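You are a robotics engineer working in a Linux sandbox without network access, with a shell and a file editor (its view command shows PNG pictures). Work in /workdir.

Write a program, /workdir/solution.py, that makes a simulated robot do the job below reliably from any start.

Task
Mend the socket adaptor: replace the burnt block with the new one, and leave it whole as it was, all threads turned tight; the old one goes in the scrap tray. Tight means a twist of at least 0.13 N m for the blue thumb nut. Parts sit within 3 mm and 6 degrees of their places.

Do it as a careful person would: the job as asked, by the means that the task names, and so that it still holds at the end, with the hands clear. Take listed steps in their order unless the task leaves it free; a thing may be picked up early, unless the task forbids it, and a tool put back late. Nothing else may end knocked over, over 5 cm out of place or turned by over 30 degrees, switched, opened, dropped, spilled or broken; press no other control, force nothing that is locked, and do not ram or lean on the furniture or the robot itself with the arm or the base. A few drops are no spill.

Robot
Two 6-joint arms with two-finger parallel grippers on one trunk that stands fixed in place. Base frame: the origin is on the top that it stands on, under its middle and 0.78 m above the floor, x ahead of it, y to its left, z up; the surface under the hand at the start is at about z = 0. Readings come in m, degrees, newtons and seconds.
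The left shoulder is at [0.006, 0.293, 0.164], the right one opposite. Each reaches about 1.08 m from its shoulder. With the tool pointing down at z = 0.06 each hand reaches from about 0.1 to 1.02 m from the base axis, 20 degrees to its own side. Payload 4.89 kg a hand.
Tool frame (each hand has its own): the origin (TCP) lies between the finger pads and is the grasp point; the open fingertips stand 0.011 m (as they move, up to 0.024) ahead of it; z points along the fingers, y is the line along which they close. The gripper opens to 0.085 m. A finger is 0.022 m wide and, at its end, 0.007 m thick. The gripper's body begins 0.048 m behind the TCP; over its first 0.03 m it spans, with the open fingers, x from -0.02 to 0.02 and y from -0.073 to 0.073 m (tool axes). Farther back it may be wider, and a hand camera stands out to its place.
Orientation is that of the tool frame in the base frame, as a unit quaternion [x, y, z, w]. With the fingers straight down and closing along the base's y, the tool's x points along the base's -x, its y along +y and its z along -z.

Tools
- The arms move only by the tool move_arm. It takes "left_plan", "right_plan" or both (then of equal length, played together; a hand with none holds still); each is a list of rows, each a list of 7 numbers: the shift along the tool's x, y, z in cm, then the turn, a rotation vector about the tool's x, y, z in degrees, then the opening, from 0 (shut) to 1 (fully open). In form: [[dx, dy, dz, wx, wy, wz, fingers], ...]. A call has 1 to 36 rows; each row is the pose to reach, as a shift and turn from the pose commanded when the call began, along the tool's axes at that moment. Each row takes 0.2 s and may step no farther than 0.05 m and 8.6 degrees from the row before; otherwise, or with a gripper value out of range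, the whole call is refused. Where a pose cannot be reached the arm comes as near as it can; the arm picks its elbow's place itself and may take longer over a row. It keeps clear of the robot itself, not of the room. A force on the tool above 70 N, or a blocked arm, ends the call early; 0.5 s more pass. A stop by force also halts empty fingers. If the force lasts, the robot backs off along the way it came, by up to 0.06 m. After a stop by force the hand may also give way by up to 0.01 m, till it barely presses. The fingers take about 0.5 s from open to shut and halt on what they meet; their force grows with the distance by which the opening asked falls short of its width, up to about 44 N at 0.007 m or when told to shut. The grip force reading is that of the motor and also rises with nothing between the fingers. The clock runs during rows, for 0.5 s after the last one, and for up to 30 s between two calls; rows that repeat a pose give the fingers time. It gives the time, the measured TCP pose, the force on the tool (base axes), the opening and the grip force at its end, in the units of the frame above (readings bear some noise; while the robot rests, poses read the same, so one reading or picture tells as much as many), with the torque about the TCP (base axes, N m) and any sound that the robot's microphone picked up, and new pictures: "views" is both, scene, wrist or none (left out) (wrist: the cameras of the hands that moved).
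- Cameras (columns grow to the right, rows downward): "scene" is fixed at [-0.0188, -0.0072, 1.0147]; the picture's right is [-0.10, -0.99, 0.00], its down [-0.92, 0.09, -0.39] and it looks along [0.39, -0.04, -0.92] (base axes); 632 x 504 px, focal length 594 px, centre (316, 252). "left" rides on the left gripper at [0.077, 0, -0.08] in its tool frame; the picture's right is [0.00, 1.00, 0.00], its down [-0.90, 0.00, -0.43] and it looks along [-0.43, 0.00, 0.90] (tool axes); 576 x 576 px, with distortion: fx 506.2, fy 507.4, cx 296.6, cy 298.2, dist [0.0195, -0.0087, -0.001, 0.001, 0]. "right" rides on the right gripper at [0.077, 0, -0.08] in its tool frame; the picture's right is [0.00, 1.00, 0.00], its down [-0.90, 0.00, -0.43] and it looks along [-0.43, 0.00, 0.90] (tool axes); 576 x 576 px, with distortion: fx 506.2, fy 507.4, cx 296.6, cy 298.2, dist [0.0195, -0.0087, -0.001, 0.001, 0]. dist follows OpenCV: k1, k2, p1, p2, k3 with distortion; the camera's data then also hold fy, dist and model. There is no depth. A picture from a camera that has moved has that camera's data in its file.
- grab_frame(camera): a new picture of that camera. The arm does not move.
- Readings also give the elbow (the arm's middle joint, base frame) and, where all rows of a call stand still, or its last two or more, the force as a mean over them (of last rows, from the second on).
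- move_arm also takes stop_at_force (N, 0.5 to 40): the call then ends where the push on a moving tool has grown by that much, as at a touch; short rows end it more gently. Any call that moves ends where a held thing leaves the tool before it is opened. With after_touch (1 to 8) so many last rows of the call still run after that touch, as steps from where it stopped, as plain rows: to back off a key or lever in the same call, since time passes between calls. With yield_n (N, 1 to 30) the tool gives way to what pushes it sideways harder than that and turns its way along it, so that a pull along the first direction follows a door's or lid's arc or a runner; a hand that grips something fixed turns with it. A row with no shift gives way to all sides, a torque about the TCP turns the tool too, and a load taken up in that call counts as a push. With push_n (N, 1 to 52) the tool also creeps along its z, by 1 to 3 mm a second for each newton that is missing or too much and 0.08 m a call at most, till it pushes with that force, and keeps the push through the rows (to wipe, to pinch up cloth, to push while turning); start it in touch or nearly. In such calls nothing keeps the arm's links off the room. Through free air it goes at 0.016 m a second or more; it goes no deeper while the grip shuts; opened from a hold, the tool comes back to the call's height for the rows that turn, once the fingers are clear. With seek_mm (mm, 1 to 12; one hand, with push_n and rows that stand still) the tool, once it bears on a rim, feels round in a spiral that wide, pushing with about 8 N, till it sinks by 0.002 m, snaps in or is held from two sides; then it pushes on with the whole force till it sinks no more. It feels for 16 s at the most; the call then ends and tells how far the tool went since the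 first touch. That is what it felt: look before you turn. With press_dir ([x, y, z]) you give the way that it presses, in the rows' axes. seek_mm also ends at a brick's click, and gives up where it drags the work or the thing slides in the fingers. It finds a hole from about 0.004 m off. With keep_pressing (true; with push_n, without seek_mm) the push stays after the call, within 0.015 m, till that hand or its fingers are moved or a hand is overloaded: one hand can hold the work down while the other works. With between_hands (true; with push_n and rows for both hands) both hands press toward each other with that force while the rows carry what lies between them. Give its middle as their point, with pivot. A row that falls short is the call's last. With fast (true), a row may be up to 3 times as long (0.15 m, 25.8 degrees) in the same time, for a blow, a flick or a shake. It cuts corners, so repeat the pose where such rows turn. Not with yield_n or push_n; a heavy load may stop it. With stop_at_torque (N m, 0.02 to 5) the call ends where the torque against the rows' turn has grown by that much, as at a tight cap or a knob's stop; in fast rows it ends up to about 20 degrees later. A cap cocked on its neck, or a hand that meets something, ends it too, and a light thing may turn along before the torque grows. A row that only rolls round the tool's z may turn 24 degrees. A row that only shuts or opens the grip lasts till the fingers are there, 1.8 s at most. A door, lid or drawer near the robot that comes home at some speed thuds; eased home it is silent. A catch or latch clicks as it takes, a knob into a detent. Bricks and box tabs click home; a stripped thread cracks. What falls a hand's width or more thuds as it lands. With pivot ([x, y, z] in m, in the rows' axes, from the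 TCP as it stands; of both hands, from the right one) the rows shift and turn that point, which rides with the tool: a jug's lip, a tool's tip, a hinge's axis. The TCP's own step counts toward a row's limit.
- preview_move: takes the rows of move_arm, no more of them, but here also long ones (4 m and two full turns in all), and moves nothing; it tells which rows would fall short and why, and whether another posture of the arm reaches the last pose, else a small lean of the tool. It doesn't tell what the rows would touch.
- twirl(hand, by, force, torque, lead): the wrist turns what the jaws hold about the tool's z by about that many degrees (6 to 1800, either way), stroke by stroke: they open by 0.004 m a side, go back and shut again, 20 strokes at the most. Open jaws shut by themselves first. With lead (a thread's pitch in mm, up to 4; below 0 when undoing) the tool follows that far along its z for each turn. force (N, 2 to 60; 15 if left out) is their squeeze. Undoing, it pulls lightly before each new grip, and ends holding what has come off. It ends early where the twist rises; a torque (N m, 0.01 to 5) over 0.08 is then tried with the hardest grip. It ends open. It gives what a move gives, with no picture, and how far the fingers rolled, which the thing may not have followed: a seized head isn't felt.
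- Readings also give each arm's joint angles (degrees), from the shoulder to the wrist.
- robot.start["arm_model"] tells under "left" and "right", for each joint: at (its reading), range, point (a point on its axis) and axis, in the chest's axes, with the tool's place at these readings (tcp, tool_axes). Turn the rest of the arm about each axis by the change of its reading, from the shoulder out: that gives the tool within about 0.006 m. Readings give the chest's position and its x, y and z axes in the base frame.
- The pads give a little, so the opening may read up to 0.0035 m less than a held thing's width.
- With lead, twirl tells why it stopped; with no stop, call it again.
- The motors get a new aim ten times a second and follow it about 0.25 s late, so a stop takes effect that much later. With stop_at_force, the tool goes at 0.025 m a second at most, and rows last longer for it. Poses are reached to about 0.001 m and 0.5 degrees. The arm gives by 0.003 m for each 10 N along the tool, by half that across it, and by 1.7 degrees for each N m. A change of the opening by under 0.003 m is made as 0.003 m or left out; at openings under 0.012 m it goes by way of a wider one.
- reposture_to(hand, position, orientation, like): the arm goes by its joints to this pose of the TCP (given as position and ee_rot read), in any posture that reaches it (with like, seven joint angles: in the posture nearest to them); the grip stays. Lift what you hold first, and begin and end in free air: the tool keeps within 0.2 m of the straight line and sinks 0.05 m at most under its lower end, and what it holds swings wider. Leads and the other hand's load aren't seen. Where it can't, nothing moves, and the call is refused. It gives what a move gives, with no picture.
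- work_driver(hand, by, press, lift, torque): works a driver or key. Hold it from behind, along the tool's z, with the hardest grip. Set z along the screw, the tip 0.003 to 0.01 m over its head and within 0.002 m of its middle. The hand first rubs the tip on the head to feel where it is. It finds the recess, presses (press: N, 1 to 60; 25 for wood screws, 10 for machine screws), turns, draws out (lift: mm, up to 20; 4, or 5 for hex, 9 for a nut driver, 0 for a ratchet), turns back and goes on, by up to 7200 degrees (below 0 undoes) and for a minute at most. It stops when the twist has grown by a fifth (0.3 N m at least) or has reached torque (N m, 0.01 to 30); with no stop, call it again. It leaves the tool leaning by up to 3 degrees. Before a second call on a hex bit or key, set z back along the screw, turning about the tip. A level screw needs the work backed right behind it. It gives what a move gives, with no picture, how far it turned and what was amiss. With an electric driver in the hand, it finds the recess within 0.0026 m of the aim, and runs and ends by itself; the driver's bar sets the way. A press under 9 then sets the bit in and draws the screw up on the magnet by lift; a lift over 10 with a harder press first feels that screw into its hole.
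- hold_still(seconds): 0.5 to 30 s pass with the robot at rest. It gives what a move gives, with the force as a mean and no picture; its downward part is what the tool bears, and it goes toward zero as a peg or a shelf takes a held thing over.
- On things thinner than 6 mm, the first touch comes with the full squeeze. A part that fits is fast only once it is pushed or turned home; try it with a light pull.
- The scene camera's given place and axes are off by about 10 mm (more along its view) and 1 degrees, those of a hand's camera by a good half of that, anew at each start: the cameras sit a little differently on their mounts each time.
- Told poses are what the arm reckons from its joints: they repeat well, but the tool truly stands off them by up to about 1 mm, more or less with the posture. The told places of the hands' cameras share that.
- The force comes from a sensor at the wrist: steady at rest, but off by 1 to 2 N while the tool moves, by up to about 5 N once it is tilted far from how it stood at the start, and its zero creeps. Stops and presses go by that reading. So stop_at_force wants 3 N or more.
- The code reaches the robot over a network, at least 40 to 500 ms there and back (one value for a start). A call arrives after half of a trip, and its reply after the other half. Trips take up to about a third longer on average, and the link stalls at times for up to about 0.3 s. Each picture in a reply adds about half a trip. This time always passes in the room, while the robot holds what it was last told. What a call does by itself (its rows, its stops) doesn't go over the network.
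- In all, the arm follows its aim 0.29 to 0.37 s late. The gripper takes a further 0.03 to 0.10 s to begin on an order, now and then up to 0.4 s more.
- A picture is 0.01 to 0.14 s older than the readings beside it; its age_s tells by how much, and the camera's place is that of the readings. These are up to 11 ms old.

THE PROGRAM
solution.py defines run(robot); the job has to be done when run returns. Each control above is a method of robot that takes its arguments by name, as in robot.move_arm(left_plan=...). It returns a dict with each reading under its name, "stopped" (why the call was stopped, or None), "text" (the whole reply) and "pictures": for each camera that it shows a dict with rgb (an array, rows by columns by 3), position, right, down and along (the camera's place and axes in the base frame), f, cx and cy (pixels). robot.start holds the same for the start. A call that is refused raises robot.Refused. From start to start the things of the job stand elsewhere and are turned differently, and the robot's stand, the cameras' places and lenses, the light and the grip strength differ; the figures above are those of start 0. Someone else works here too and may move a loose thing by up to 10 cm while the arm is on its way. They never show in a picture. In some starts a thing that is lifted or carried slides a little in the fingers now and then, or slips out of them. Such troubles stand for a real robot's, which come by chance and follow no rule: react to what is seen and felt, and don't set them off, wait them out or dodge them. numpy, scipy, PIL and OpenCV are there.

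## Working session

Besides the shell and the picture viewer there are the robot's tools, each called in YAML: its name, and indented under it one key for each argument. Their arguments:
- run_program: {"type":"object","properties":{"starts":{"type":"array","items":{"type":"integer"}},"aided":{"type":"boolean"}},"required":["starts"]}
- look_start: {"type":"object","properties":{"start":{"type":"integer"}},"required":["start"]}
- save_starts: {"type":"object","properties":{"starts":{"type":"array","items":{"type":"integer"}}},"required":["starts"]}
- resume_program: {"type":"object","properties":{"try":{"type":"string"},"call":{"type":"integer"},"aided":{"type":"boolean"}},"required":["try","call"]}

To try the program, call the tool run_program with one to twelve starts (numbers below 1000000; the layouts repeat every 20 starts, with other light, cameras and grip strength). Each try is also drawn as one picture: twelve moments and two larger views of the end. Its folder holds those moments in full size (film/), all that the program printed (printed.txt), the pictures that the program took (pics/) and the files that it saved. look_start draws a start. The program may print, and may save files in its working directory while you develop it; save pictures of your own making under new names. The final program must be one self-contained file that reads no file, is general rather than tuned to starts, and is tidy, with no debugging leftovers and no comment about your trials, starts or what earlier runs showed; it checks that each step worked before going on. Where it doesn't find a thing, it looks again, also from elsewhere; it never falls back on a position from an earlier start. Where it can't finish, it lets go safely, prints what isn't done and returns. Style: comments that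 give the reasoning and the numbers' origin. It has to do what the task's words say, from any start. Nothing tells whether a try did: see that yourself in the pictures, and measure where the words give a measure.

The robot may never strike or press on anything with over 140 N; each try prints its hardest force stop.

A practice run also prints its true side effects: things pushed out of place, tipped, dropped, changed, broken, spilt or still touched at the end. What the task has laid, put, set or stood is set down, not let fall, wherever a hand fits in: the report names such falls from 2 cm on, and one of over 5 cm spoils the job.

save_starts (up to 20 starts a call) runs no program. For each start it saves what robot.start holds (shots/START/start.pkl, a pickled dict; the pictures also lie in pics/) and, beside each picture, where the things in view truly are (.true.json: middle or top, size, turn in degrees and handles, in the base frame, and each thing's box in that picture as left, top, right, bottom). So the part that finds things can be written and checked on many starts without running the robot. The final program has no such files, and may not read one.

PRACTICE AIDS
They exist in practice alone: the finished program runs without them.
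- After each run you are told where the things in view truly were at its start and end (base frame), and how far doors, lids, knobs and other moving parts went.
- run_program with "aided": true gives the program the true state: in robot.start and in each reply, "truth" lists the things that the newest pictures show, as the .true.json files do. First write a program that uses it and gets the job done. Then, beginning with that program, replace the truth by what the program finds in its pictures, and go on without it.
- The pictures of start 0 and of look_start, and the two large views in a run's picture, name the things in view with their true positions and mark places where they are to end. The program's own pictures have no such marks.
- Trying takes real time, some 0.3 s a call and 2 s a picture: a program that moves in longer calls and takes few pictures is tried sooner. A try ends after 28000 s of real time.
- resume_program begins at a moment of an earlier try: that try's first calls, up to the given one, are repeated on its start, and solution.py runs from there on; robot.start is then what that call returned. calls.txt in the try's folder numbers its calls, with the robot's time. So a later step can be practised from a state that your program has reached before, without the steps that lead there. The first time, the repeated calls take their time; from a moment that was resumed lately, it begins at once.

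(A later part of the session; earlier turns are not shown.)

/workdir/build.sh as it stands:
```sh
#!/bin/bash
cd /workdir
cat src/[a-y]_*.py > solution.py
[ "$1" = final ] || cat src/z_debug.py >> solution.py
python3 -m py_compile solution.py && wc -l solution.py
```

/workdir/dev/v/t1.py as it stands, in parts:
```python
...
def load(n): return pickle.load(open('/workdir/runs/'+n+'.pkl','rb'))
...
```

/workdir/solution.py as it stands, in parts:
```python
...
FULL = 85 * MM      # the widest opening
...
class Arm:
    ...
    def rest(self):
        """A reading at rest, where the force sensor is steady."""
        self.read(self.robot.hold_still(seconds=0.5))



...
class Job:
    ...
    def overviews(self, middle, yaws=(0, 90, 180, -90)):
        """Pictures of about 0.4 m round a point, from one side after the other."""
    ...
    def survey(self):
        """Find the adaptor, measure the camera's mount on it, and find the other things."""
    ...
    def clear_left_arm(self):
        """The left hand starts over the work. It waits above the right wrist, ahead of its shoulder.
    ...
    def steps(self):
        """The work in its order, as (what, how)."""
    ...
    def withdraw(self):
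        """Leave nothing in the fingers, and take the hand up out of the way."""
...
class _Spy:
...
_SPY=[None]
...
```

run_program:
  starts: [37,38,39,40,41,42,43,44,45,46,48,53]
  aided: true

```text
start 37: the program ran to its end; ended at 712 s after 350 calls; force stops 0; side effects: none; picture: runs/018_start37/film.png
truly, at the start (base frame, m): new block middle [0.315, -0.045, 0.02], turned -90.0 degrees; socket adaptor cover middle [0.335, 0.14, 0.079], turned -90.0 degrees; blue thumb nut middle [0.335, 0.196, 0.102], turned -90.0 degrees; blue thumb nut middle [0.335, 0.084, 0.102], turned -90.0 degrees; scrap tray top [0.42, -0.045, 0.013], turned -90.0 degrees; spray head middle [0.624, -0.315, 0.111], turned 152.0 degrees; heat dial middle [0.674, -0.113, 0.101], turned to 0.0 degrees (shut 0.0, open 270.0); scrap tray middle [0.42, -0.045, 0.023], turned -90.0 degrees; red iron middle [0.692, -0.071, 0.129], turned 150.0 degrees; leaflet middle [0.63, 0.25, 0.133], turned -90.0 degrees; purple spray bottle middle [0.621, -0.313, 0.081], turned 152.0 degrees; socket adaptor base middle [0.335, 0.14, 0.06], turned -90.0 degrees; socket repair board middle [0.345, 0.08, 0.028], turned -90.0 degrees
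truly, at the end (base frame, m): red guard plate middle [0.335, 0.14, 0.079], turned -90.0 degrees; socket adaptor cover middle [0.334, 0.14, 0.079], turned -90.0 degrees; blue thumb nut middle [0.336, 0.196, 0.102], turned 108.0 degrees; blue thumb nut middle [0.334, 0.084, 0.102], turned 97.0 degrees; burnt block middle [0.419, -0.046, 0.024], turned -90.0 degrees; scrap tray top [0.42, -0.045, 0.013], turned -90.0 degrees; socket adaptor base middle [0.335, 0.14, 0.06], turned -91.0 degrees; socket repair board middle [0.345, 0.08, 0.028], turned -90.0 degrees; scrap tray middle [0.42, -0.045, 0.023], turned -90.0 degrees
truly, parts that move: heat dial turns from 0 (shut) to 270 (open) degrees: 0 at the start, 0 to 0 on the way, 0 at the end; left brass key turns from -60 (shut) to 60 (open) degrees: -60 at the start, -60 to -60 on the way, -60 at the end; right brass key turns from -60 (shut) to 60 (open) degrees: -60 at the start, -60 to -60 on the way, -60 at the end
A nut was tightened with 0.23 N m.
A nut was tightened with 0.25 N m.
The adaptor is mended and the burnt block is in the scrap tray.
calls 319 clock 711.6 wall 1537 began 00:32:21

start 38: the program ran to its end; ended at 650 s after 402 calls; force stops 0; side effects: none; picture: runs/018_start38/film.png
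truly, at the start (base frame, m): new block middle [0.315, -0.145, 0.02], turned -90.0 degrees; socket adaptor cover middle [0.335, 0.04, 0.079], turned -90.0 degrees; blue thumb nut middle [0.335, 0.096, 0.102], turned -90.0 degrees; blue thumb nut middle [0.335, -0.016, 0.102], turned -90.0 degrees; scrap tray top [0.42, -0.145, 0.013], turned -90.0 degrees; heat dial middle [0.674, -0.213, 0.101], turned to 0.0 degrees (shut 0.0, open 270.0); red iron middle [0.692, -0.171, 0.129], turned 150.0 degrees; leaflet middle [0.63, 0.15, 0.133], turned -90.0 degrees; scrap tray middle [0.42, -0.145, 0.023], turned -90.0 degrees; purple spray bottle middle [0.621, -0.413, 0.081], turned 152.0 degrees; socket repair board middle [0.345, -0.02, 0.028], turned -90.0 degrees; socket adaptor base middle [0.335, 0.04, 0.06], turned -90.0 degrees; iron plug middle [0.935, 0.242, 0.085], turned -81.0 degrees; hanging socket middle [0.915, 0.245, 0.044], turned -81.0 degrees; iron cord middle [0.855, 0.068, 0.079]
truly, at the end (base frame, m): red guard plate middle [0.335, 0.039, 0.079], turned -90.0 degrees; socket adaptor cover middle [0.335, 0.039, 0.079], turned -90.0 degrees; blue thumb nut middle [0.335, 0.096, 0.102], turned 71.0 degrees; blue thumb nut middle [0.334, -0.016, 0.102], turned -52.0 degrees; burnt block middle [0.419, -0.148, 0.024], turned -89.0 degrees; scrap tray top [0.42, -0.145, 0.013], turned -90.0 degrees; socket adaptor base middle [0.335, 0.04, 0.06], turned -90.0 degrees; socket repair board middle [0.345, -0.02, 0.028], turned -90.0 degrees; scrap tray middle [0.42, -0.145, 0.023], turned -90.0 degrees
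truly, parts that move: heat dial turns from 0 (shut) to 270 (open) degrees: 0 at the start, 0 to 0 on the way, 0 at the end; left brass key turns from -60 (shut) to 60 (open) degrees: -60 at the start, -60 to -60 on the way, -60 at the end; right brass key turns from -60 (shut) to 60 (open) degrees: -60 at the start, -60 to -60 on the way, -60 at the end
A nut was tightened with 0.28 N m.
A nut was tightened with 0.29 N m.
The adaptor is mended and the burnt block is in the scrap tray.
calls 335 clock 649.8 wall 1460 began 00:32:59

start 39: the program ran to its end; ended at 696 s after 371 calls; force stops 0; side effects: none; picture: runs/018_start39/film.png
truly, at the start (base frame, m): new block middle [0.315, -0.145, 0.02], turned -90.0 degrees; socket adaptor cover middle [0.335, 0.04, 0.079], turned -90.0 degrees; blue thumb nut middle [0.335, 0.096, 0.102], turned -90.0 degrees; blue thumb nut middle [0.335, -0.016, 0.102], turned -90.0 degrees; scrap tray top [0.42, -0.145, 0.013], turned -90.0 degrees; spray head middle [0.624, -0.415, 0.111], turned 152.0 degrees; spray trigger middle [0.657, -0.433, 0.162], turned to -0.0 degrees (shut 0.0, open 20.0); leaflet middle [0.63, 0.15, 0.133], turned -90.0 degrees; heat dial middle [0.674, -0.214, 0.101], turned to 0.0 degrees (shut 0.0, open 270.0); red iron middle [0.692, -0.171, 0.129], turned 150.0 degrees; purple spray bottle middle [0.621, -0.414, 0.081], turned 152.0 degrees; scrap tray middle [0.42, -0.145, 0.023], turned -90.0 degrees; iron cord middle [0.855, 0.067, 0.079]; iron plug middle [0.935, 0.242, 0.085], turned -81.0 degrees; socket adaptor base middle [0.335, 0.04, 0.06], turned -90.0 degrees; hanging socket middle [0.915, 0.244, 0.044], turned -81.0 degrees
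truly, at the end (base frame, m): red guard plate middle [0.335, 0.039, 0.079], turned -90.0 degrees; socket adaptor cover middle [0.334, 0.04, 0.079], turned -90.0 degrees; blue thumb nut middle [0.335, 0.096, 0.102], turned 33.0 degrees; blue thumb nut middle [0.334, -0.016, 0.102], turned 85.0 degrees; burnt block middle [0.42, -0.141, 0.024], turned -89.0 degrees; scrap tray top [0.42, -0.145, 0.013], turned -90.0 degrees; socket adaptor base middle [0.335, 0.04, 0.06], turned -90.0 degrees; socket repair board middle [0.345, -0.02, 0.028], turned -90.0 degrees; scrap tray middle [0.42, -0.145, 0.023], turned -90.0 degrees
truly, parts that move: spray trigger turns from 0 (shut) to 20 (open) degrees: -0 at the start, -0 to -0 on the way, -0 at the end; heat dial turns from 0 (shut) to 270 (open) degrees: 0 at the start, 0 to 0 on the way, 0 at the end
A nut was tightened with 0.23 N m.
A nut was tightened with 0.24 N m.
The adaptor is mended and the burnt block is in the scrap tray.
calls 321 clock 695.2 wall 1508 began 00:31:35

start 40: the program ran to its end; ended at 749 s after 397 calls; force stops 0; side effects: none; picture: runs/018_start40/film.png
truly, at the start (base frame, m): new block middle [0.265, -0.195, 0.02], turned -90.0 degrees; socket adaptor cover middle [0.285, -0.01, 0.079], turned -90.0 degrees; blue thumb nut middle [0.285, 0.046, 0.102], turned -90.0 degrees; blue thumb nut middle [0.285, -0.066, 0.102], turned -90.0 degrees; scrap tray top [0.37, -0.195, 0.013], turned -90.0 degrees; spray head middle [0.574, -0.465, 0.111], turned 152.0 degrees; spray trigger middle [0.607, -0.483, 0.162], turned to -0.0 degrees (shut 0.0, open 20.0); leaflet middle [0.58, 0.1, 0.133], turned -90.0 degrees; purple spray bottle middle [0.571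, -0.464, 0.081], turned 152.0 degrees; heat dial middle [0.624, -0.264, 0.101], turned to 0.0 degrees (shut 0.0, open 270.0); red iron middle [0.642, -0.221, 0.129], turned 150.0 degrees; scrap tray middle [0.37, -0.195, 0.023], turned -90.0 degrees; socket adaptor base middle [0.285, -0.01, 0.06], turned -90.0 degrees; folded brown cloth middle [0.377, -0.725, 0.119], its own corners [[0.243, -0.614, 0.117], [0.245, -0.62, 0.119], [0.249, -0.621, 0.121], [0.256, -0.617, 0.122]], 27% lying open; folded blue jersey middle [0.355, -0.698, 0.093], turned -91.0 degrees; folded teal batik headscarf middle [0.379, -0.734, 0.126], its own corners [[0.258, -0.63, 0.125], [0.259, -0.636, 0.126], [0.264, -0.636, 0.128], [0.27, -0.633, 0.129]], 27% lying open
truly, at the end (base frame, m): red guard plate middle [0.285, -0.01, 0.079], turned -90.0 degrees; socket adaptor cover middle [0.285, -0.011, 0.079], turned -90.0 degrees; blue thumb nut middle [0.285, 0.046, 0.102], turned 28.0 degrees; blue thumb nut middle [0.284, -0.066, 0.102], turned 79.0 degrees; burnt block middle [0.37, -0.186, 0.024], turned -90.0 degrees; scrap tray top [0.37, -0.195, 0.013], turned -90.0 degrees; socket adaptor base middle [0.285, -0.01, 0.06], turned -90.0 degrees; socket repair board middle [0.295, -0.07, 0.028], turned -90.0 degrees; scrap tray middle [0.37, -0.195, 0.023], turned -90.0 degrees
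truly, parts that move: spray trigger turns from 0 (shut) to 20 (open) degrees: -0 at the start, -0 to -0 on the way, -0 at the end; heat dial turns from 0 (shut) to 270 (open) degrees: 0 at the start, 0 to 0 on the way, 0 at the end; right brass key turns from -60 (shut) to 60 (open) degrees: -60 at the start, -60 to -60 on the way, -60 at the end
The cover slipped out of the fingers.
A nut was tightened with 0.24 N m.
A nut was tightened with 0.26 N m.
The adaptor is mended and the burnt block is in the scrap tray.
calls 334 clock 748.5 wall 1627 began 00:32:20

start 41: the program ran to its end; ended at 696 s after 401 calls; force stops 0; side effects: none; picture: runs/018_start41/film.png
truly, at the start (base frame, m): new block middle [0.315, -0.145, 0.02], turned -90.0 degrees; socket adaptor cover middle [0.335, 0.04, 0.079], turned -90.0 degrees; blue thumb nut middle [0.335, 0.096, 0.102], turned -90.0 degrees; blue thumb nut middle [0.335, -0.016, 0.102], turned -90.0 degrees; scrap tray top [0.42, -0.145, 0.013], turned -90.0 degrees; leaflet middle [0.63, 0.15, 0.133], turned -90.0 degrees; heat dial middle [0.674, -0.214, 0.101], turned to 0.0 degrees (shut 0.0, open 270.0); red iron middle [0.692, -0.171, 0.129], turned 150.0 degrees; scrap tray middle [0.42, -0.145, 0.023], turned -90.0 degrees; purple spray bottle middle [0.621, -0.414, 0.081], turned 152.0 degrees; socket adaptor base middle [0.335, 0.04, 0.06], turned -90.0 degrees; socket repair board middle [0.345, -0.02, 0.028], turned -90.0 degrees; iron cord middle [0.855, 0.067, 0.079]
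truly, at the end (base frame, m): red guard plate middle [0.336, 0.039, 0.079], turned -91.0 degrees; socket adaptor cover middle [0.336, 0.039, 0.079], turned -91.0 degrees; blue thumb nut middle [0.336, 0.095, 0.102], turned 23.0 degrees; blue thumb nut middle [0.335, -0.017, 0.102], turned 85.0 degrees; burnt block middle [0.421, -0.144, 0.024], turned -90.0 degrees; scrap tray top [0.42, -0.145, 0.013], turned -90.0 degrees; socket adaptor base middle [0.335, 0.039, 0.06], turned -91.0 degrees; socket repair board middle [0.345, -0.02, 0.028], turned -90.0 degrees; scrap tray middle [0.42, -0.145, 0.023], turned -90.0 degrees
truly, parts that move: heat dial turns from 0 (shut) to 270 (open) degrees: 0 at the start, 0 to 0 on the way, 0 at the end
The guard plate slipped out of the fingers.
A nut was tightened with 0.24 N m.
A nut was tightened with 0.24 N m.
The adaptor is mended and the burnt block is in the scrap tray.
calls 336 clock 695.3 wall 1605 began 00:32:18

start 42: the program ran to its end; ended at 684 s after 375 calls; force stops 0; side effects: none; picture: runs/018_start42/film.png
truly, at the start (base frame, m): new block middle [0.315, -0.145, 0.02], turned -90.0 degrees; socket adaptor cover middle [0.335, 0.04, 0.079], turned -90.0 degrees; blue thumb nut middle [0.335, 0.096, 0.102], turned -90.0 degrees; blue thumb nut middle [0.335, -0.016, 0.102], turned -90.0 degrees; scrap tray top [0.42, -0.145, 0.013], turned -90.0 degrees; leaflet middle [0.63, 0.15, 0.133], turned -90.0 degrees; spray head middle [0.624, -0.415, 0.111], turned 152.0 degrees; heat dial middle [0.674, -0.213, 0.101], turned to 0.0 degrees (shut 0.0, open 270.0); red iron middle [0.692, -0.171, 0.129], turned 150.0 degrees; socket adaptor base middle [0.335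, 0.04, 0.06], turned -90.0 degrees; purple spray bottle middle [0.621, -0.413, 0.081], turned 152.0 degrees; scrap tray middle [0.42, -0.145, 0.023], turned -90.0 degrees; socket repair board middle [0.345, -0.02, 0.028], turned -90.0 degrees; iron cord middle [0.855, 0.068, 0.079]
truly, at the end (base frame, m): red guard plate middle [0.335, 0.04, 0.079], turned -90.0 degrees; socket adaptor cover middle [0.334, 0.041, 0.079], turned -90.0 degrees; blue thumb nut middle [0.335, 0.096, 0.102], turned 74.0 degrees; blue thumb nut middle [0.334, -0.016, 0.102], turned 59.0 degrees; burnt block middle [0.419, -0.144, 0.024], turned -90.0 degrees; scrap tray top [0.42, -0.145, 0.013], turned -90.0 degrees; socket adaptor base middle [0.335, 0.04, 0.06], turned -90.0 degrees; socket repair board middle [0.345, -0.02, 0.028], turned -90.0 degrees; scrap tray middle [0.42, -0.145, 0.023], turned -90.0 degrees
truly, parts that move: heat dial turns from 0 (shut) to 270 (open) degrees: 0 at the start, 0 to 0 on the way, 0 at the end; left brass key turns from -60 (shut) to 60 (open) degrees: -60 at the start, -60 to -60 on the way, -60 at the end; right brass key turns from -60 (shut) to 60 (open) degrees: -60 at the start, -60 to -60 on the way, -60 at the end
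A nut was tightened with 0.24 N m.
A nut was tightened with 0.25 N m.
The adaptor is mended and the burnt block is in the scrap tray.
calls 325 clock 683.3 wall 1542 began 00:33:00

start 43: the program ran to its end; ended at 830 s after 374 calls; force stops 0; side effects: none; picture: runs/018_start43/film.png
truly, at the start (base frame, m): new block middle [0.315, -0.145, 0.02], turned -90.0 degrees; socket adaptor cover middle [0.335, 0.04, 0.079], turned -90.0 degrees; blue thumb nut middle [0.335, 0.096, 0.102], turned -90.0 degrees; blue thumb nut middle [0.335, -0.016, 0.102], turned -90.0 degrees; scrap tray top [0.42, -0.145, 0.013], turned -90.0 degrees; spray head middle [0.624, -0.415, 0.111], turned 152.0 degrees; heat dial middle [0.674, -0.214, 0.101], turned to 0.0 degrees (shut 0.0, open 270.0); red iron middle [0.692, -0.171, 0.129], turned 150.0 degrees; leaflet middle [0.63, 0.15, 0.133], turned -90.0 degrees; purple spray bottle middle [0.621, -0.414, 0.081], turned 152.0 degrees; scrap tray middle [0.42, -0.145, 0.023], turned -90.0 degrees; socket adaptor base middle [0.335, 0.04, 0.06], turned -90.0 degrees; socket repair board middle [0.345, -0.02, 0.028], turned -90.0 degrees; iron cord middle [0.855, 0.067, 0.079]
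truly, at the end (base frame, m): red guard plate middle [0.336, 0.039, 0.079], turned -91.0 degrees; socket adaptor cover middle [0.335, 0.039, 0.079], turned -91.0 degrees; blue thumb nut middle [0.336, 0.096, 0.102], turned -143.0 degrees; blue thumb nut middle [0.335, -0.016, 0.102], turned -27.0 degrees; burnt block middle [0.42, -0.144, 0.024], turned -90.0 degrees; scrap tray top [0.42, -0.145, 0.013], turned -90.0 degrees; socket adaptor base middle [0.335, 0.04, 0.06], turned -91.0 degrees; socket repair board middle [0.345, -0.02, 0.028], turned -90.0 degrees; scrap tray middle [0.42, -0.145, 0.023], turned -90.0 degrees
truly, parts that move: heat dial turns from 0 (shut) to 270 (open) degrees: 0 at the start, 0 to 0 on the way, 0 at the end
A nut was tightened with 0.25 N m.
A nut was tightened with 0.26 N m.
The adaptor is mended and the burnt block is in the scrap tray.
calls 324 clock 828.8 wall 1839 began 00:31:35

start 44: the program ran to its end; ended at 636 s after 367 calls; force stops 0; side effects: none; picture: runs/018_start44/film.png
truly, at the start (base frame, m): new block middle [0.315, -0.095, 0.02], turned -90.0 degrees; socket adaptor cover middle [0.335, 0.09, 0.079], turned -90.0 degrees; blue thumb nut middle [0.335, 0.146, 0.102], turned -90.0 degrees; blue thumb nut middle [0.335, 0.034, 0.102], turned -90.0 degrees; scrap tray top [0.42, -0.095, 0.013], turned -90.0 degrees; leaflet middle [0.63, 0.2, 0.133], turned -90.0 degrees; heat dial middle [0.674, -0.164, 0.101], turned to 0.0 degrees (shut 0.0, open 270.0); scrap tray middle [0.42, -0.095, 0.023], turned -90.0 degrees; spray head middle [0.624, -0.365, 0.111], turned 152.0 degrees; red iron middle [0.692, -0.121, 0.129], turned 150.0 degrees; socket adaptor base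 middle [0.335, 0.09, 0.06], turned -90.0 degrees; spray nozzle middle [0.668, -0.388, 0.199], turned to 90.0 degrees (shut 0.0, open 90.0); spray trigger middle [0.657, -0.383, 0.162], turned to -0.0 degrees (shut 0.0, open 20.0); socket repair board middle [0.345, 0.03, 0.028], turned -90.0 degrees; iron plug middle [0.935, 0.292, 0.085], turned -81.0 degrees; hanging socket middle [0.915, 0.294, 0.044], turned -81.0 degrees
truly, at the end (base frame, m): red guard plate middle [0.334, 0.091, 0.079], turned -90.0 degrees; socket adaptor cover middle [0.335, 0.092, 0.079], turned -90.0 degrees; blue thumb nut middle [0.334, 0.147, 0.102], turned 105.0 degrees; blue thumb nut middle [0.334, 0.035, 0.102], turned 64.0 degrees; burnt block middle [0.42, -0.083, 0.024], turned -91.0 degrees; scrap tray top [0.42, -0.095, 0.013], turned -90.0 degrees; socket adaptor base middle [0.334, 0.091, 0.06], turned -90.0 degrees; socket repair board middle [0.345, 0.03, 0.028], turned -90.0 degrees; scrap tray middle [0.42, -0.095, 0.023], turned -90.0 degrees
truly, parts that move: heat dial turns from 0 (shut) to 270 (open) degrees: 0 at the start, 0 to 0 on the way, 0 at the end; spray nozzle turns from 0 (shut) to 90 (open) degrees: 90 at the start, 90 to 90 on the way, 90 at the end; spray trigger turns from 0 (shut) to 20 (open) degrees: -0 at the start, -0 to -0 on the way, -0 at the end
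A nut was tightened with 0.25 N m.
A nut was tightened with 0.24 N m.
The adaptor is mended and the burnt block is in the scrap tray.
calls 326 clock 636.3 wall 1434 began 00:32:57

start 45: the program ran to its end; ended at 652 s after 400 calls; force stops 0; side effects: none; picture: runs/018_start45/film.png
truly, at the start (base frame, m): new block middle [0.315, -0.095, 0.02], turned -90.0 degrees; socket adaptor cover middle [0.335, 0.09, 0.079], turned -90.0 degrees; blue thumb nut middle [0.335, 0.146, 0.102], turned -90.0 degrees; blue thumb nut middle [0.335, 0.034, 0.102], turned -90.0 degrees; scrap tray top [0.42, -0.095, 0.013], turned -90.0 degrees; spray head middle [0.624, -0.365, 0.111], turned 152.0 degrees; heat dial middle [0.674, -0.164, 0.101], turned to 0.0 degrees (shut 0.0, open 270.0); red iron middle [0.692, -0.121, 0.129], turned 150.0 degrees; spray trigger middle [0.657, -0.383, 0.162], turned to -0.0 degrees (shut 0.0, open 20.0); leaflet middle [0.63, 0.2, 0.133], turned -90.0 degrees; purple spray bottle middle [0.621, -0.364, 0.081], turned 152.0 degrees; scrap tray middle [0.42, -0.095, 0.023], turned -90.0 degrees; socket adaptor base middle [0.335, 0.09, 0.06], turned -90.0 degrees; socket repair board middle [0.345, 0.03, 0.028], turned -90.0 degrees
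truly, at the end (base frame, m): red guard plate middle [0.335, 0.09, 0.079], turned -90.0 degrees; socket adaptor cover middle [0.335, 0.09, 0.079], turned -91.0 degrees; blue thumb nut middle [0.336, 0.145, 0.102], turned 134.0 degrees; blue thumb nut middle [0.334, 0.033, 0.102], turned 72.0 degrees; burnt block middle [0.42, -0.092, 0.024], turned -90.0 degrees; scrap tray top [0.42, -0.095, 0.013], turned -90.0 degrees; socket adaptor base middle [0.335, 0.089, 0.06], turned -91.0 degrees; socket repair board middle [0.345, 0.03, 0.028], turned -90.0 degrees; scrap tray middle [0.42, -0.095, 0.023], turned -90.0 degrees
truly, parts that move: heat dial turns from 0 (shut) to 270 (open) degrees: 0 at the start, 0 to 0 on the way, 0 at the end; spray trigger turns from 0 (shut) to 20 (open) degrees: -0 at the start, -0 to -0 on the way, -0 at the end
A nut was tightened with 0.23 N m.
A nut was tightened with 0.29 N m.
The adaptor is mended and the burnt block is in the scrap tray.
calls 341 clock 651.9 wall 1485 began 00:31:37

start 46: the program ran to its end; ended at 741 s after 398 calls; force stops 0; side effects: none; picture: runs/018_start46/film.png
truly, at the start (base frame, m): new block middle [0.315, -0.145, 0.02], turned -90.0 degrees; socket adaptor cover middle [0.335, 0.04, 0.079], turned -90.0 degrees; blue thumb nut middle [0.335, 0.096, 0.102], turned -90.0 degrees; blue thumb nut middle [0.335, -0.016, 0.102], turned -90.0 degrees; scrap tray top [0.42, -0.145, 0.013], turned -90.0 degrees; spray head middle [0.624, -0.415, 0.111], turned 152.0 degrees; spray nozzle middle [0.668, -0.438, 0.199], turned to 90.0 degrees (shut 0.0, open 90.0); spray trigger middle [0.657, -0.433, 0.162], turned to -0.0 degrees (shut 0.0, open 20.0);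 heat dial middle [0.674, -0.214, 0.101], turned to 0.0 degrees (shut 0.0, open 270.0); leaflet middle [0.63, 0.15, 0.133], turned -90.0 degrees; red iron middle [0.692, -0.171, 0.129], turned 150.0 degrees; purple spray bottle middle [0.621, -0.414, 0.081], turned 152.0 degrees; socket adaptor base middle [0.335, 0.04, 0.06], turned -90.0 degrees; scrap tray middle [0.42, -0.145, 0.023], turned -90.0 degrees; socket repair board middle [0.345, -0.02, 0.028], turned -90.0 degrees
truly, at the end (base frame, m): red guard plate middle [0.334, 0.041, 0.079], turned -90.0 degrees; socket adaptor cover middle [0.336, 0.04, 0.079], turned -90.0 degrees; blue thumb nut middle [0.335, 0.096, 0.102], turned 81.0 degrees; blue thumb nut middle [0.334, -0.016, 0.102], turned 54.0 degrees; burnt block middle [0.42, -0.147, 0.024], turned -90.0 degrees; scrap tray top [0.42, -0.145, 0.013], turned -90.0 degrees; socket adaptor base middle [0.335, 0.04, 0.06], turned -90.0 degrees; socket repair board middle [0.345, -0.02, 0.028], turned -90.0 degrees; scrap tray middle [0.42, -0.145, 0.023], turned -90.0 degrees
truly, parts that move: spray nozzle turns from 0 (shut) to 90 (open) degrees: 90 at the start, 90 to 90 on the way, 90 at the end; spray trigger turns from 0 (shut) to 20 (open) degrees: -0 at the start, -0 to -0 on the way, -0 at the end; heat dial turns from 0 (shut) to 270 (open) degrees: 0 at the start, 0 to 0 on the way, 0 at the end
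The guard plate slipped out of the fingers.
The thumb nut slipped out of the fingers.
A nut was tightened with 0.23 N m.
A nut was tightened with 0.26 N m.
The adaptor is mended and the burnt block is in the scrap tray.
calls 344 clock 740.5 wall 1654 began 00:31:39

start 48: the program ran to its end; ended at 618 s after 314 calls; force stops 0; side effects: none; picture: runs/018_start48/film.png
truly, at the start (base frame, m): new block middle [0.315, -0.195, 0.02], turned -90.0 degrees; socket adaptor cover middle [0.335, -0.01, 0.079], turned -90.0 degrees; blue thumb nut middle [0.335, 0.046, 0.102], turned -90.0 degrees; blue thumb nut middle [0.335, -0.066, 0.102], turned -90.0 degrees; scrap tray top [0.42, -0.195, 0.013], turned -90.0 degrees; leaflet middle [0.63, 0.1, 0.133], turned -90.0 degrees; spray head middle [0.624, -0.465, 0.111], turned 152.0 degrees; spray nozzle middle [0.668, -0.488, 0.199], turned to 90.0 degrees (shut 0.0, open 90.0); heat dial middle [0.674, -0.263, 0.101], turned to 0.0 degrees (shut 0.0, open 270.0); spray trigger middle [0.657, -0.483, 0.162], turned to -0.0 degrees (shut 0.0, open 20.0); red iron middle [0.692, -0.221, 0.129], turned 150.0 degrees; socket adaptor base middle [0.335, -0.01, 0.06], turned -90.0 degrees; scrap tray middle [0.42, -0.195, 0.023], turned -90.0 degrees; purple spray bottle middle [0.621, -0.463, 0.081], turned 152.0 degrees; iron cord middle [0.855, 0.018, 0.079]; socket repair board middle [0.345, -0.07, 0.028], turned -90.0 degrees
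truly, at the end (base frame, m): new block middle [0.233, -0.2, 0.02], turned -68.0 degrees; red guard plate middle [0.215, -0.009, 0.013], turned -90.0 degrees; socket adaptor cover middle [0.465, -0.02, 0.026], turned -90.0 degrees; blue thumb nut middle [0.215, -0.23, 0.015], turned -53.0 degrees; blue thumb nut middle [0.203, -0.149, 0.015], turned 78.0 degrees; burnt block middle [0.419, -0.186, 0.024], turned -89.0 degrees; scrap tray top [0.42, -0.195, 0.013], turned -90.0 degrees; scrap tray middle [0.42, -0.195, 0.023], turned -90.0 degrees; socket adaptor base middle [0.335, -0.01, 0.06], turned -89.0 degrees; socket repair board middle [0.345, -0.07, 0.028], turned -90.0 degrees; red iron middle [0.692, -0.221, 0.129], turned 150.0 degrees; spray head middle [0.624, -0.465, 0.111], turned 152.0 degrees; leaflet middle [0.63, 0.1, 0.133], turned -90.0 degrees; purple spray bottle middle [0.621, -0.463, 0.081], turned 152.0 degrees
truly, parts that move: spray nozzle turns from 0 (shut) to 90 (open) degrees: 90 at the start, 90 to 90 on the way, 90 at the end; heat dial turns from 0 (shut) to 270 (open) degrees: 0 at the start, 0 to 0 on the way, 0 at the end; spray trigger turns from 0 (shut) to 20 (open) degrees: -0 at the start, -0 to -0 on the way, -0 at the end
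The new block slipped out of the fingers.
Stopped, because the new block could not be taken. Not done: put in the new block; put back the guard plate; put back the cover; put on and tighten the first nut; put on and tighten the second nut; check the result.
calls 243 clock 618.2 wall 1023 began 00:32:19

start 53: the program ran to its end; ended at 683 s after 346 calls; force stops 0; side effects: none; picture: runs/018_start53/film.png
truly, at the start (base frame, m): new block middle [0.315, -0.045, 0.02], turned -90.0 degrees; socket adaptor cover middle [0.335, 0.14, 0.079], turned -90.0 degrees; blue thumb nut middle [0.335, 0.196, 0.102], turned -90.0 degrees; blue thumb nut middle [0.335, 0.084, 0.102], turned -90.0 degrees; scrap tray top [0.42, -0.045, 0.013], turned -90.0 degrees; spray head middle [0.624, -0.315, 0.111], turned 152.0 degrees; heat dial middle [0.674, -0.113, 0.101], turned to 0.0 degrees (shut 0.0, open 270.0); leaflet middle [0.63, 0.25, 0.133], turned -90.0 degrees; red iron middle [0.692, -0.071, 0.129], turned 150.0 degrees; scrap tray middle [0.42, -0.045, 0.023], turned -90.0 degrees; spray trigger middle [0.657, -0.333, 0.162], turned to -0.0 degrees (shut 0.0, open 20.0); purple spray bottle middle [0.621, -0.313, 0.081], turned 152.0 degrees; socket adaptor base middle [0.335, 0.14, 0.06], turned -90.0 degrees; socket repair board middle [0.345, 0.08, 0.028], turned -90.0 degrees
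truly, at the end (base frame, m): red guard plate middle [0.335, 0.14, 0.079], turned -90.0 degrees; socket adaptor cover middle [0.335, 0.14, 0.079], turned -91.0 degrees; blue thumb nut middle [0.336, 0.196, 0.102], turned 84.0 degrees; blue thumb nut middle [0.335, 0.084, 0.102], turned 66.0 degrees; burnt block middle [0.42, -0.045, 0.024], turned -90.0 degrees; scrap tray top [0.42, -0.045, 0.013], turned -90.0 degrees; socket adaptor base middle [0.335, 0.14, 0.06], turned -91.0 degrees; socket repair board middle [0.345, 0.08, 0.028], turned -90.0 degrees; scrap tray middle [0.42, -0.045, 0.023], turned -90.0 degrees
truly, parts that move: heat dial turns from 0 (shut) to 270 (open) degrees: 0 at the start, 0 to 0 on the way, 0 at the end; spray trigger turns from 0 (shut) to 20 (open) degrees: -0 at the start, -0 to -0 on the way, -0 at the end; left brass key turns from -60 (shut) to 60 (open) degrees: -60 at the start, -60 to -60 on the way, -60 at the end; right brass key turns from -60 (shut) to 60 (open) degrees: -60 at the start, -60 to -60 on the way, -60 at the end
A nut was tightened with 0.27 N m.
A nut was tightened with 0.26 N m.
The adaptor is mended and the burnt block is in the scrap tray.
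calls 316 clock 683.0 wall 1530 began 00:32:59
```

```bash
cd /workdir && n=$(grep -n 'Slipped' runs/018_start48/log.txt | head -1 | cut -d: -f1); sed -n "$((n-14)),$((n+48))p" runs/018_start48/log.txt | sed -E 's/(adacov|adabas|scrtra|guapla|burblo)\[[^;]*;//g; s/Mz.*j7 [-0-9.]+//' | cut -c1-200
```

```text
153 PIC newblo[315, -195, 20] y-90 t0;  thunut[215, -230, 15] y-53 t0; thunut[215, -160, 15] y69 t0;   
   >> find base -> [[334.5, -10.3, 63.3] y90.4 t0.0 s0.96 v1.00]  
   >> plan_grip new block -> Grip [311.5, -193.6, 43.8] y-90.0 t4.3 op34 room14.9  
154 365s [643] move 13  [311.8, -193.8, 149.0] y-90.2 t0.3 w33.6 F [0.4, -0.3, -0.1]   
155 PIC newblo[315, -195, 20] y-90 t0;  thunut[215, -230, 15] y-53 t0; thunut[215, -160, 15] y69 t0;   
   >> find new block -> [[314.6, -194.5, 32.8] y89.9 t2.1 s1.00 v1.00]  
   >> plan_grip new block -> Grip [314.6, -194.7, 41.7] y-90.1 t0.0 op34 room15.8  
156 368s [646] move 2  [314.7, -194.8, 149.1] y-90.0 t0.4 w33.6 F [0.1, -0.5, -0.2]   
157 373s [651] move 22 {'stop_at_force': 4.0} [314.7, -194.4, 41.7] y-90.0 t0.4 w33.6 F [0.1, 0.0, -0.3]   
158 PIC newblo[315, -195, 20] y-90 t0;  thunut[215, -230, 15] y-53 t0; thunut[215, -160, 15] y69 t0;  
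   >> find new block -> [[314.6, -194.7, 31.5] y89.9 t0.0 s1.00 v1.00]  
159 375s [655] move 1  [314.6, -194.4, 41.8] y-90.0 t0.4 w22.0 F [0.0, -0.3, 0.4]   
   >> hold new block -> None grasp [-0.3, 0.0, 10.2] y-180.0 t0.0 
160 377s [659] move 6  [313.9, -194.8, 157.4] y-90.0 t0.4 w0.0 F [0.7, -0.2, -0.7]  STOP row 6 held thing left the tool ['heard: thud']
   !! pick Slipped()
   >> plan_grip new block -> Grip [313.9, -195.0, 40.8] y-90.0 t0.0 op34 room16.2  
161 379s [661] move 2  [314.4, -194.5, 149.3] y-90.0 t0.1 w33.9 F [0.4, -0.1, -0.1]   
162 PIC newblo[233, -200, 20] y-68 t90;  thunut[215, -230, 15] y-53 t0; thunut[203, -149, 15] y78 t0;   
   >> find new block -> []  
   >> find new block -> []  
   >> find new block -> []  (4.0s)
   >> anywhere new block -> False  
163 388s [674] move 10  [313.7, -194.6, 360.3] y-90.0 t0.1 w33.9 F [0.4, -0.1, -0.8]   
164 392s [678] move 13  [213.9, -194.8, 359.3] y-0.2 t0.3 w85.3 F [0.8, -0.1, -0.5]   
165 PIC newblo[233, -200, 20] y-68 t90;   thunut[215, -230, 15] y-53 t0; thunut[203, -149, 15] y78 t0;   
   >> find new block -> [[420.3, -185.6, 32.3] y-89.9 t1.6 s0.79 v1.00]  
   >> anywhere new block -> True  
   >> search new block -> None  
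   >> plan_grip new block -> Grip [419.6, -185.7, 42.9] y-89.1 t0.0 op34 room4.7  
166 397s [685] move 13  [419.1, -186.2, 148.9] y-88.8 t0.3 w33.9 F [0.3, -0.2, 0.0]   
167 PIC newblo[233, -200, 20] y-68 t90;  thunut[215, -230, 15] y-53 t0; thunut[203, -149, 15] y78 t0;   
   >> find new block -> []  
   >> find new block -> []  
   >> find new block -> []  (3.5s)
   >> anywhere new block -> False  
168 405s [697] move 10  [418.8, -185.9, 359.8] y-89.4 t0.0 w33.9 F [0.2, -0.2, -0.5]   
169 409s [701] move 13  [319.3, -185.8, 360.4] y0.2 t0.0 w85.3 F [0.6, 0.0, 0.0]   
170 PIC newblo[233, -200, 20] y-68 t90;   thunut[215, -230, 15] y-53 t0; thunut[203, -149, 15] y78 t0;   
   >> find new block -> [[418.9, -185.4, 33.4] y-89.2 t2.3 s0.79 v1.00]  
   >> anywhere new block -> True  
   >> search new block -> None  
   >> plan_grip new block -> Grip [418.3, -185.4, 44.5] y-89.2 t0.0 op34 room5.5  
171 415s [708] move 13  [418.7, -185.4, 148.6] y-89.2 t0.2 w33.9 F [0.6, -0.2, -0.3]   
172 PIC newblo[233, -200, 20] y-68 t90;  thunut[215, -230, 15] y-53 t0; thunut[203, -149, 15] y78 t0;   
   >> find new block -> [[418.7, -185.2, 35.7] y90.9 t0.8 s0.96 v1.00]  
   >> plan_grip new block -> Grip [418.7, -185.4, 44.7] y-89.1 t0.0 op34 room5.6  
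173 417s [711] move 2  [418.6, -185.4, 148.6] y-89.2 t0.2 w33.9 F [0.5, 0.0, -0.7]   
174 422s [716] move 21 {'stop_at_force': 4.0} [419.4, -185.7, 44.6] y-89.2 t0.2 w33.9 F [0.7, -0.3, -0.3]   
175 PIC newblo[233, -200, 20] y-68 t90;  thunut[215, -230, 15] y-53 t0; thunut[203, -149, 15] y78 t0;   
   >> find new block -> []  
   >> plan_grip new block -> Grip [418.7, -185.4, 44.7] y-89.1 t0.0 op34 room5.6  
176 426s [720] move 6  [419.3, -185.5, 149.0] y-89.2 t0.0 w33.9 F [0.7, -0.2, -0.7]   
177 427s [721] move 2  [419.3, -185.5, 148.9] y-89.0 t0.0 w33.9 F [0.6, 0.0, -0.7]   
178 PIC newblo[233, -200, 20] y-68 t90;  thunut[215, -230, 15] y-53 t0; thunut[203, -149, 15] y78 t0;   
   >> find new block -> [[418.8, -185.3, 35.8] y90.9 t0.9 s0.96 v1.00]  
   >> plan_grip new block -> Grip [418.8, -185.5, 44.8] y-89.1 t0.0 op34 room5.5  
179 430s [725] move 2  [419.3, -185.5, 148.9] y-89.2 t0.0 w33.9 F [1.0, -0.2, -0.6]   
180 435s [730] move 21 {'stop_at_force': 4.0} [419.1, -185.5, 45.2] y-89.2 t0.0 w33.9 F [0.8, -0.4, 0.1]   
181 PIC newblo[233, -200, 20] y-68 t90;  thunut[215, -230, 15] y-53 t0; thunut[203, -149, 15] y78 t0;   
   >> find new block -> []  
   >> plan_grip new block -> Grip [418.8, -185.5, 44.8] y-89.1 t0.0 op34 room5.5  
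182 438s [734] move 6  [418.7, -185.3, 149.0] y-89.2 t0.0 w33.9 F [0.5, -0.4, -0.4]   
183 440s [735] move 2  [418.7, -185.3, 148.9] y-89.2 t0.0 w33.9 F [0.5, -0.5, -0.9]   
```

```bash
cd /workdir && for s in 40 41 46; do echo == $s; grep -n 'Slipped' runs/018_start$s/log.txt | cut -d: -f1 | awk 'NR==1||$1>p+3{print} {p=$1}' | while read n; do sed -n "$((n-3)),$((n+12))p" runs/018_start$s/log.txt | grep -v 'plan_grip' | sed -E 's/(adabas|scrtra|newblo|burblo)\[[^;]*;//g; s/Mz.*j7 [-0-9.]+//' | cut -c1-200; echo; done; done
```

```text
== 40
197 448s [747] move 1  [175.1, -9.4, 40.6] y89.8 t0.3 w58.0 F [0.4, 0.5, 0.7]   
   >> hold cover -> None grasp [0.2, 0.0, -1.5] y-0.0 t0.0 
198 450s [752] move 6  [175.4, -10.4, 156.8] y89.8 t0.0 w0.0 F [1.0, 0.5, -0.1]  STOP row 6 held thing left the tool 
   !! pick Slipped()
199 452s [754] move 2  [175.5, -10.2, 148.9] y89.8 t0.0 w70.3 F [0.3, 0.0, 0.5]   
200 PIC  guapla[286, -11, 79] y-89 t0; adacov[168, -8, 26] y-88 t0; thunut[375, -11, 15] y36 t0; thunut[164, -160, 15] y35 t0;  
   >> find cover -> [[169.4, -8.4, 42.1] y91.6 t0.2 s1.00 v1.00]  
201 454s [757] move 2  [169.8, -8.4, 147.9] y91.5 t0.0 w70.3 F [0.8, -0.2, 0.2]   
202 459s [761] move 22 {'stop_at_force': 4.0} [169.1, -8.4, 40.5] y91.5 t0.2 w70.3 F [0.8, -0.1, 0.5]   
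203 PIC  adacov[168, -8, 26] y-88 t0; thunut[375, -11, 15] y36 t0; thunut[164, -160, 15] y35 t0;  
   >> find cover -> [[169.3, -8.0, 41.8] y91.6 t0.1 s0.96 v0.73]  
204 462s [767] move 1  [169.1, -8.4, 40.7] y91.5 t0.0 w58.0 F [0.5, 0.1, 2.8]   
   >> hold cover -> None grasp [-0.4, 0.0, -1.1] y-0.0 t0.0 
205 464s [772] move 6  [168.9, -9.0, 157.4] y91.5 t0.0 w58.0 F [0.8, -0.4, -0.6]   

== 41
   >> pick guard plate -> None  
   >> free_place guard plate -> [215.1, 39.9, 17.1] y89.8 t0.0  
130 278s [537] move 5  [215.0, 39.5, 149.2] y89.7 t0.3 w0.0 F [0.7, 0.6, 0.3]  STOP row 5 held thing left the tool ['heard: thud']
   !! set_down Slipped()
131 280s [539] move 2  [214.9, 39.6, 149.1] y89.7 t0.3 w44.5 F [0.4, 0.0, 0.0]   
132 PIC  guapla[248, 40, 13] y-91 t0; adacov[466, 30, 26] y-90 t0; thunut[215, -180, 15] y-54 t0; thunut[216, -110, 15] y38 t0;  
   >> find guard plate -> []  
   >> find guard plate -> [[247.7, 39.8, 17.0] y88.3 t0.3 s1.00 v1.00]  
   >> anywhere guard plate -> True  
133 282s [543] move 2  [248.0, 40.2, 148.0] y88.4 t0.2 w44.5 F [-0.4, 0.2, 0.4]   
134 PIC  guapla[248, 40, 13] y-91 t0; adacov[466, 30, 26] y-90 t0; thunut[215, -180, 15] y-54 t0; thunut[216, -110, 15] y38 t0;   
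   >> find guard plate -> [[247.9, 39.7, 17.7] y88.4 t0.3 s1.00 v1.00]  
   >> plan_drag guard plate -> [[247.9, 39.7, 41.1] y88.4 t0.0, [-0.03, 0.0, 0.0]]  

== 46
183 395s [698] move 1  [215.9, 40.0, 34.6] y89.4 t0.2 w32.0 F [0.8, -0.5, 0.8]   
   >> hold guard plate -> None grasp [0.0, 0.0, 17.2] y-0.0 t0.0 
184 397s [702] move 6  [215.9, 39.8, 150.6] y89.4 t0.2 w0.0 F [0.6, 0.1, 0.0]  STOP row 6 held thing left the tool ['heard: thud']
   !! pick Slipped()
185 399s [704] move 2  [215.9, 40.0, 148.5] y89.4 t0.2 w44.4 F [0.7, 0.0, 0.2]   
186 PIC  guapla[214, 40, 13] y-90 t0; adacov[466, 40, 26] y-90 t0; thunut[216, -180, 15] y-82 t0; thunut[216, -111, 15] y35 t0;  
   >> find guard plate -> [[214.1, 39.7, 18.1] y90.5 t0.3 s1.00 v1.00]  
187 401s [707] move 2  [214.5, 39.8, 149.5] y90.3 t0.2 w44.4 F [0.8, -0.6, 0.1]   
188 407s [712] move 24 {'stop_at_force': 4.0} [214.2, 39.3, 34.4] y90.3 t0.2 w44.4 F [0.9, -0.5, 0.7]   
189 PIC  guapla[214, 40, 13] y-90 t0; adacov[466, 40, 26] y-90 t0; thunut[216, -180, 15] y-82 t0; thunut[216, -111, 15] y35 t0;  
   >> find guard plate -> [[213.8, 39.7, 17.3] y90.5 t0.1 s1.00 v1.00]  
190 409s [717] move 1  [214.2, 39.2, 34.5] y90.3 t0.1 w32.0 F [1.0, -0.5, 0.9]   
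   >> hold guard plate -> None grasp [-0.5, 0.0, 17.3] y-0.0 t0.0 
191 411s [721] move 6  [214.1, 39.1, 150.6] y90.3 t0.1 w32.0 F [1.0, -0.7, -0.5]   

223 471s [815] move 6  [215.6, -110.1, 152.3] y89.8 t0.1 w18.8 F [0.8, -0.6, 0.0]   
   >> pick thumb nut -> None  
224 473s [817] move 2  [215.8, -110.1, 159.7] y89.8 t0.2 w0.0 F [1.2, -0.4, -0.5]  STOP row 2 held thing left the tool ['heard: thud']
   !! start_nut Slipped()
225 474s [819] move 2  [215.2, -110.8, 149.0] y89.8 t0.1 w30.8 F [0.5, -0.2, 0.6]   
226 PIC  adacov[336, 40, 80] y-90 t0; thunut[216, -180, 15] y-82 t0; thunut[216, -110, 15] y-8 t0;  
   >> find thumb nut -> [[216.4, -109.6, 21.2] y89.8 t0.0 s0.94 v1.00]  
227 476s [821] move 4  [216.0, -110.1, 148.9] y-0.1 t0.2 w30.8 F [0.5, -0.3, 0.5]   
228 PIC  adacov[336, 40, 80] y-90 t0; thunut[216, -180, 15] y-82 t0; thunut[216, -110, 15] y-8 t0;   
   >> find thumb nut -> [[216.5, -109.6, 21.2] y89.8 t0.0 s0.72 v1.00]  
   >> range_nut thumb nut -> True [216.5, -109.7, 21.2] y-0.0 t0.0 
229 478s [824] move 2  [216.0, -110.1, 148.9] y0.1 t0.2 w30.8 F [0.6, -0.1, 0.3]   
230 484s [829] move 23 {'stop_at_force': 4.0} [216.1, -110.1, 35.2] y0.1 t0.2 w30.8 F [0.5, -0.9, 1.0]   
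231 PIC  adacov[336, 40, 80] y-90 t0; thunut[216, -180, 15] y-82 t0; thunut[216, -110, 15] y-8 t0;  
```

```bash
cd /workdir && cat dev/v/env.py | cut -c1-220 && python3 - <<'E'
import pickle,cv2,numpy as np
ims=[]
for n in (162,165,172):
    d=pickle.load(open('/workdir/runs/018_start48/p%03d.pkl'%n,'rb'))
    ims.append(cv2.imdecode(d['pic']['png'],1)[...,::-1])
cv2.imwrite('/tmp/a.png',np.hstack(ims))
d=pickle.load(open('/workdir/runs/018_start48/p162.pkl','rb'))
print([t for t in d['truth'] if 'new' in t['name']])
E
```

```text
exec(open('/workdir/dev/v/model.py').read())
for f in ('e_arm','f_job'): exec(open(f'/workdir/src/{f}.py').read())
class FakeArm(Arm):
    def __init__(s,T,wrist=45): s.aim=s.pose=T; s.wrist=wrist-T.yaw; s.foot=np.array([0.006,-0.293,0.164])
def F(p): return None if p is None else '%s y%.1f t%.1f'%(np.round(p.t*1000,1).tolist(),p.yaw,p.tilt)
[{'name': 'new block', 'centre': [0.233, -0.2, 0.02], 'size': [0.074, 0.022, 0.022], 'yaw': -68.0, 'tilt': 90, 'foot_top_z': [0.009, 0.031]}]
```

View /tmp/a.png

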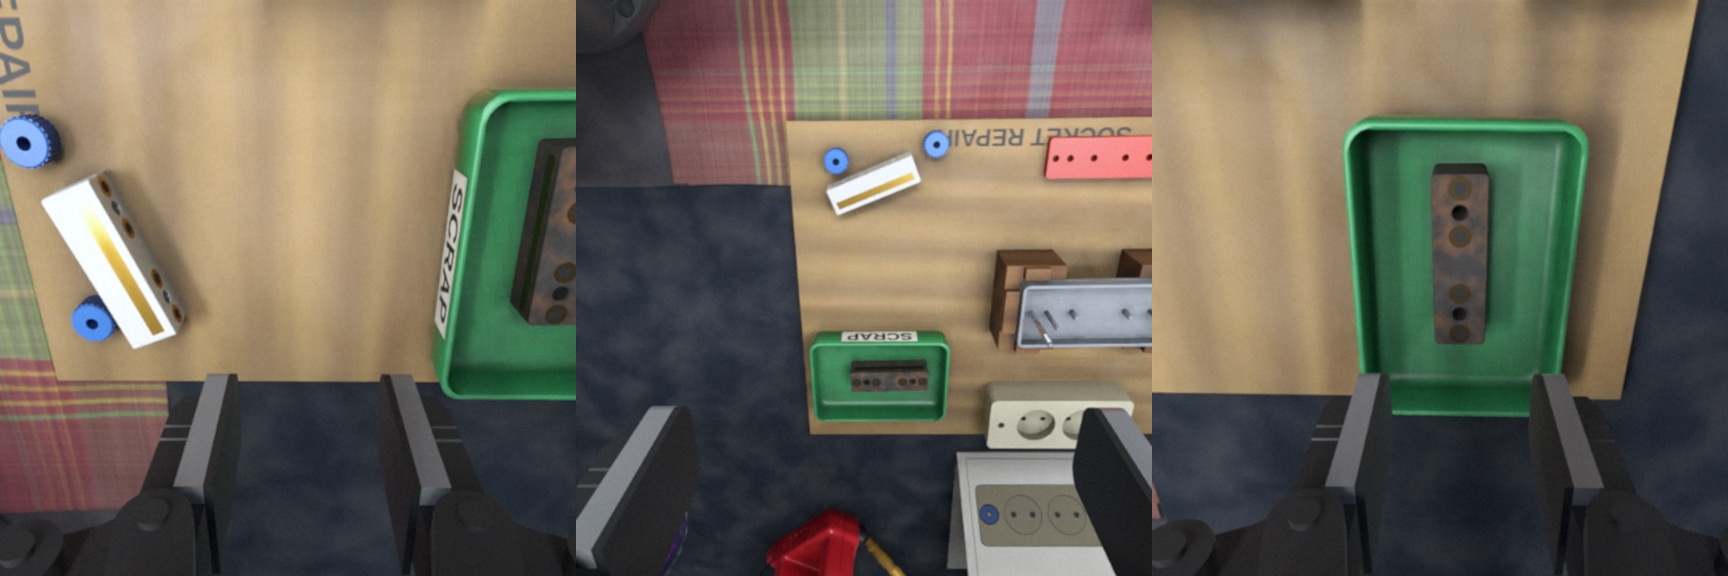

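```bash
cd /workdir && cp -r src dev/src_v2 && cat > dev/exp_drop.py <<'E'

# ---- synthetic drops (development only) ----
import random as _rnd
_DROP={'fuse':None,'n':0,'want':None,'count':{}}
_old_getattr=_Spy.__getattr__
def _ga(s,name):
    call=_old_getattr(s,name)
    if name!='move_arm': return call
    def c(**kw):
        f=_DROP['fuse']
        if f is None or not s.job.held or 'right_plan' not in kw or 'stop_at_force' in kw or 'push_n' in kw or kw['right_plan'][-1][6]>0:
            if not s.job or not s.job.held or 'stop_at_force' in kw: _DROP['fuse']=None
            return call(**kw)
        rows=[list(r) for r in kw['right_plan']]
        if f>=len(rows):
            _DROP['fuse']=f-len(rows); return call(**kw)
        for r in rows[f:]: r[6]=min(1,(s.job.held.shape.width+0.02)/FULL)
        rows=rows[:f+3]
        call(right_plan=rows); r=dict(call(right_plan=[[0]*7])); r['stopped']='held thing left the tool (synthetic)'
        _DROP['fuse']=None; _DROP['n']+=1; nm=s.job.held.shape.name; _DROP['count'][nm]=_DROP['count'].get(nm,0)+1
        _DROP['last']=(nm,np.round(np.array(r['right_position'])*1000).astype(int).tolist())
        return r
    return c
_Spy.__getattr__=_ga
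_hold=Job.hold
def _hold2(self,part):
    _hold(self,part)
    nm=part.shape.name
    if not getattr(self,'no_drop',False) and _DROP['want'](nm,_DROP['count'].get(nm,0),self): _DROP['fuse']=_rnd.randint(2,10)
Job.hold=_hold2
_KEY={'thumb nut':'nut','cover':'cover','guard plate':'plate','burnt block':'burnt','new block':'new b'}
def _report(job):
    nm,at=_DROP.pop('last')
    job.arm.rest()
    seen={}
    for v in job.overviews(job.bench.base.t,(0,90)):
        for t in _SPY[0].truth or []:
            if _KEY[nm] in t['name'] and 'centre' in t: seen[tuple(np.round((np.array(t['centre'])-[*job.bench.base.t[:2],0])*1000/5).astype(int)*5)]=(t['yaw'],t['tilt'])
    b=np.round(job.bench.base.t*1000).astype(int)
    print('DROP',nm,'p%d'%_SPY[0].n,'from',[at[0]-b[0],at[1]-b[1],at[2]],'->',' '.join('%d,%d,%d y%d t%d;'%(*k,*v) for k,v in seen.items()))
_pick=Job.pick
def _pick2(self,part):
    if 'last' in _DROP: _report(self)
    _pick(self,part)
Job.pick=_pick2
def _exp(robot):
    _rnd.seed(); mode=_rnd.choice(MODES)
    print('mode',mode)
    _DROP['want']=lambda nm,n,job: nm in mode and n<mode[nm] and _rnd.random()<0.8
    job=Job(robot); job.clear_left_arm(); job.survey()
    for what,how in job.steps()[:STEPS]:
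        try: how()
        except Trouble as e:
            print('TROUBLE',what,e)
            if job.held or not any(k in what for k in ('nut','burnt')): break
    job.withdraw()
_run=_exp
E
./build.sh && (cat dev/exp_drop.py; cat <<'E'
TRIES=5
STEPS=9
MODES=[{'thumb nut':4,'cover':3},{'thumb nut':4,'guard plate':3,'new block':3},{'thumb nut':3,'burnt block':2,'new block':3}]
E
) >> solution.py
```

```text
1359 solution.py
```

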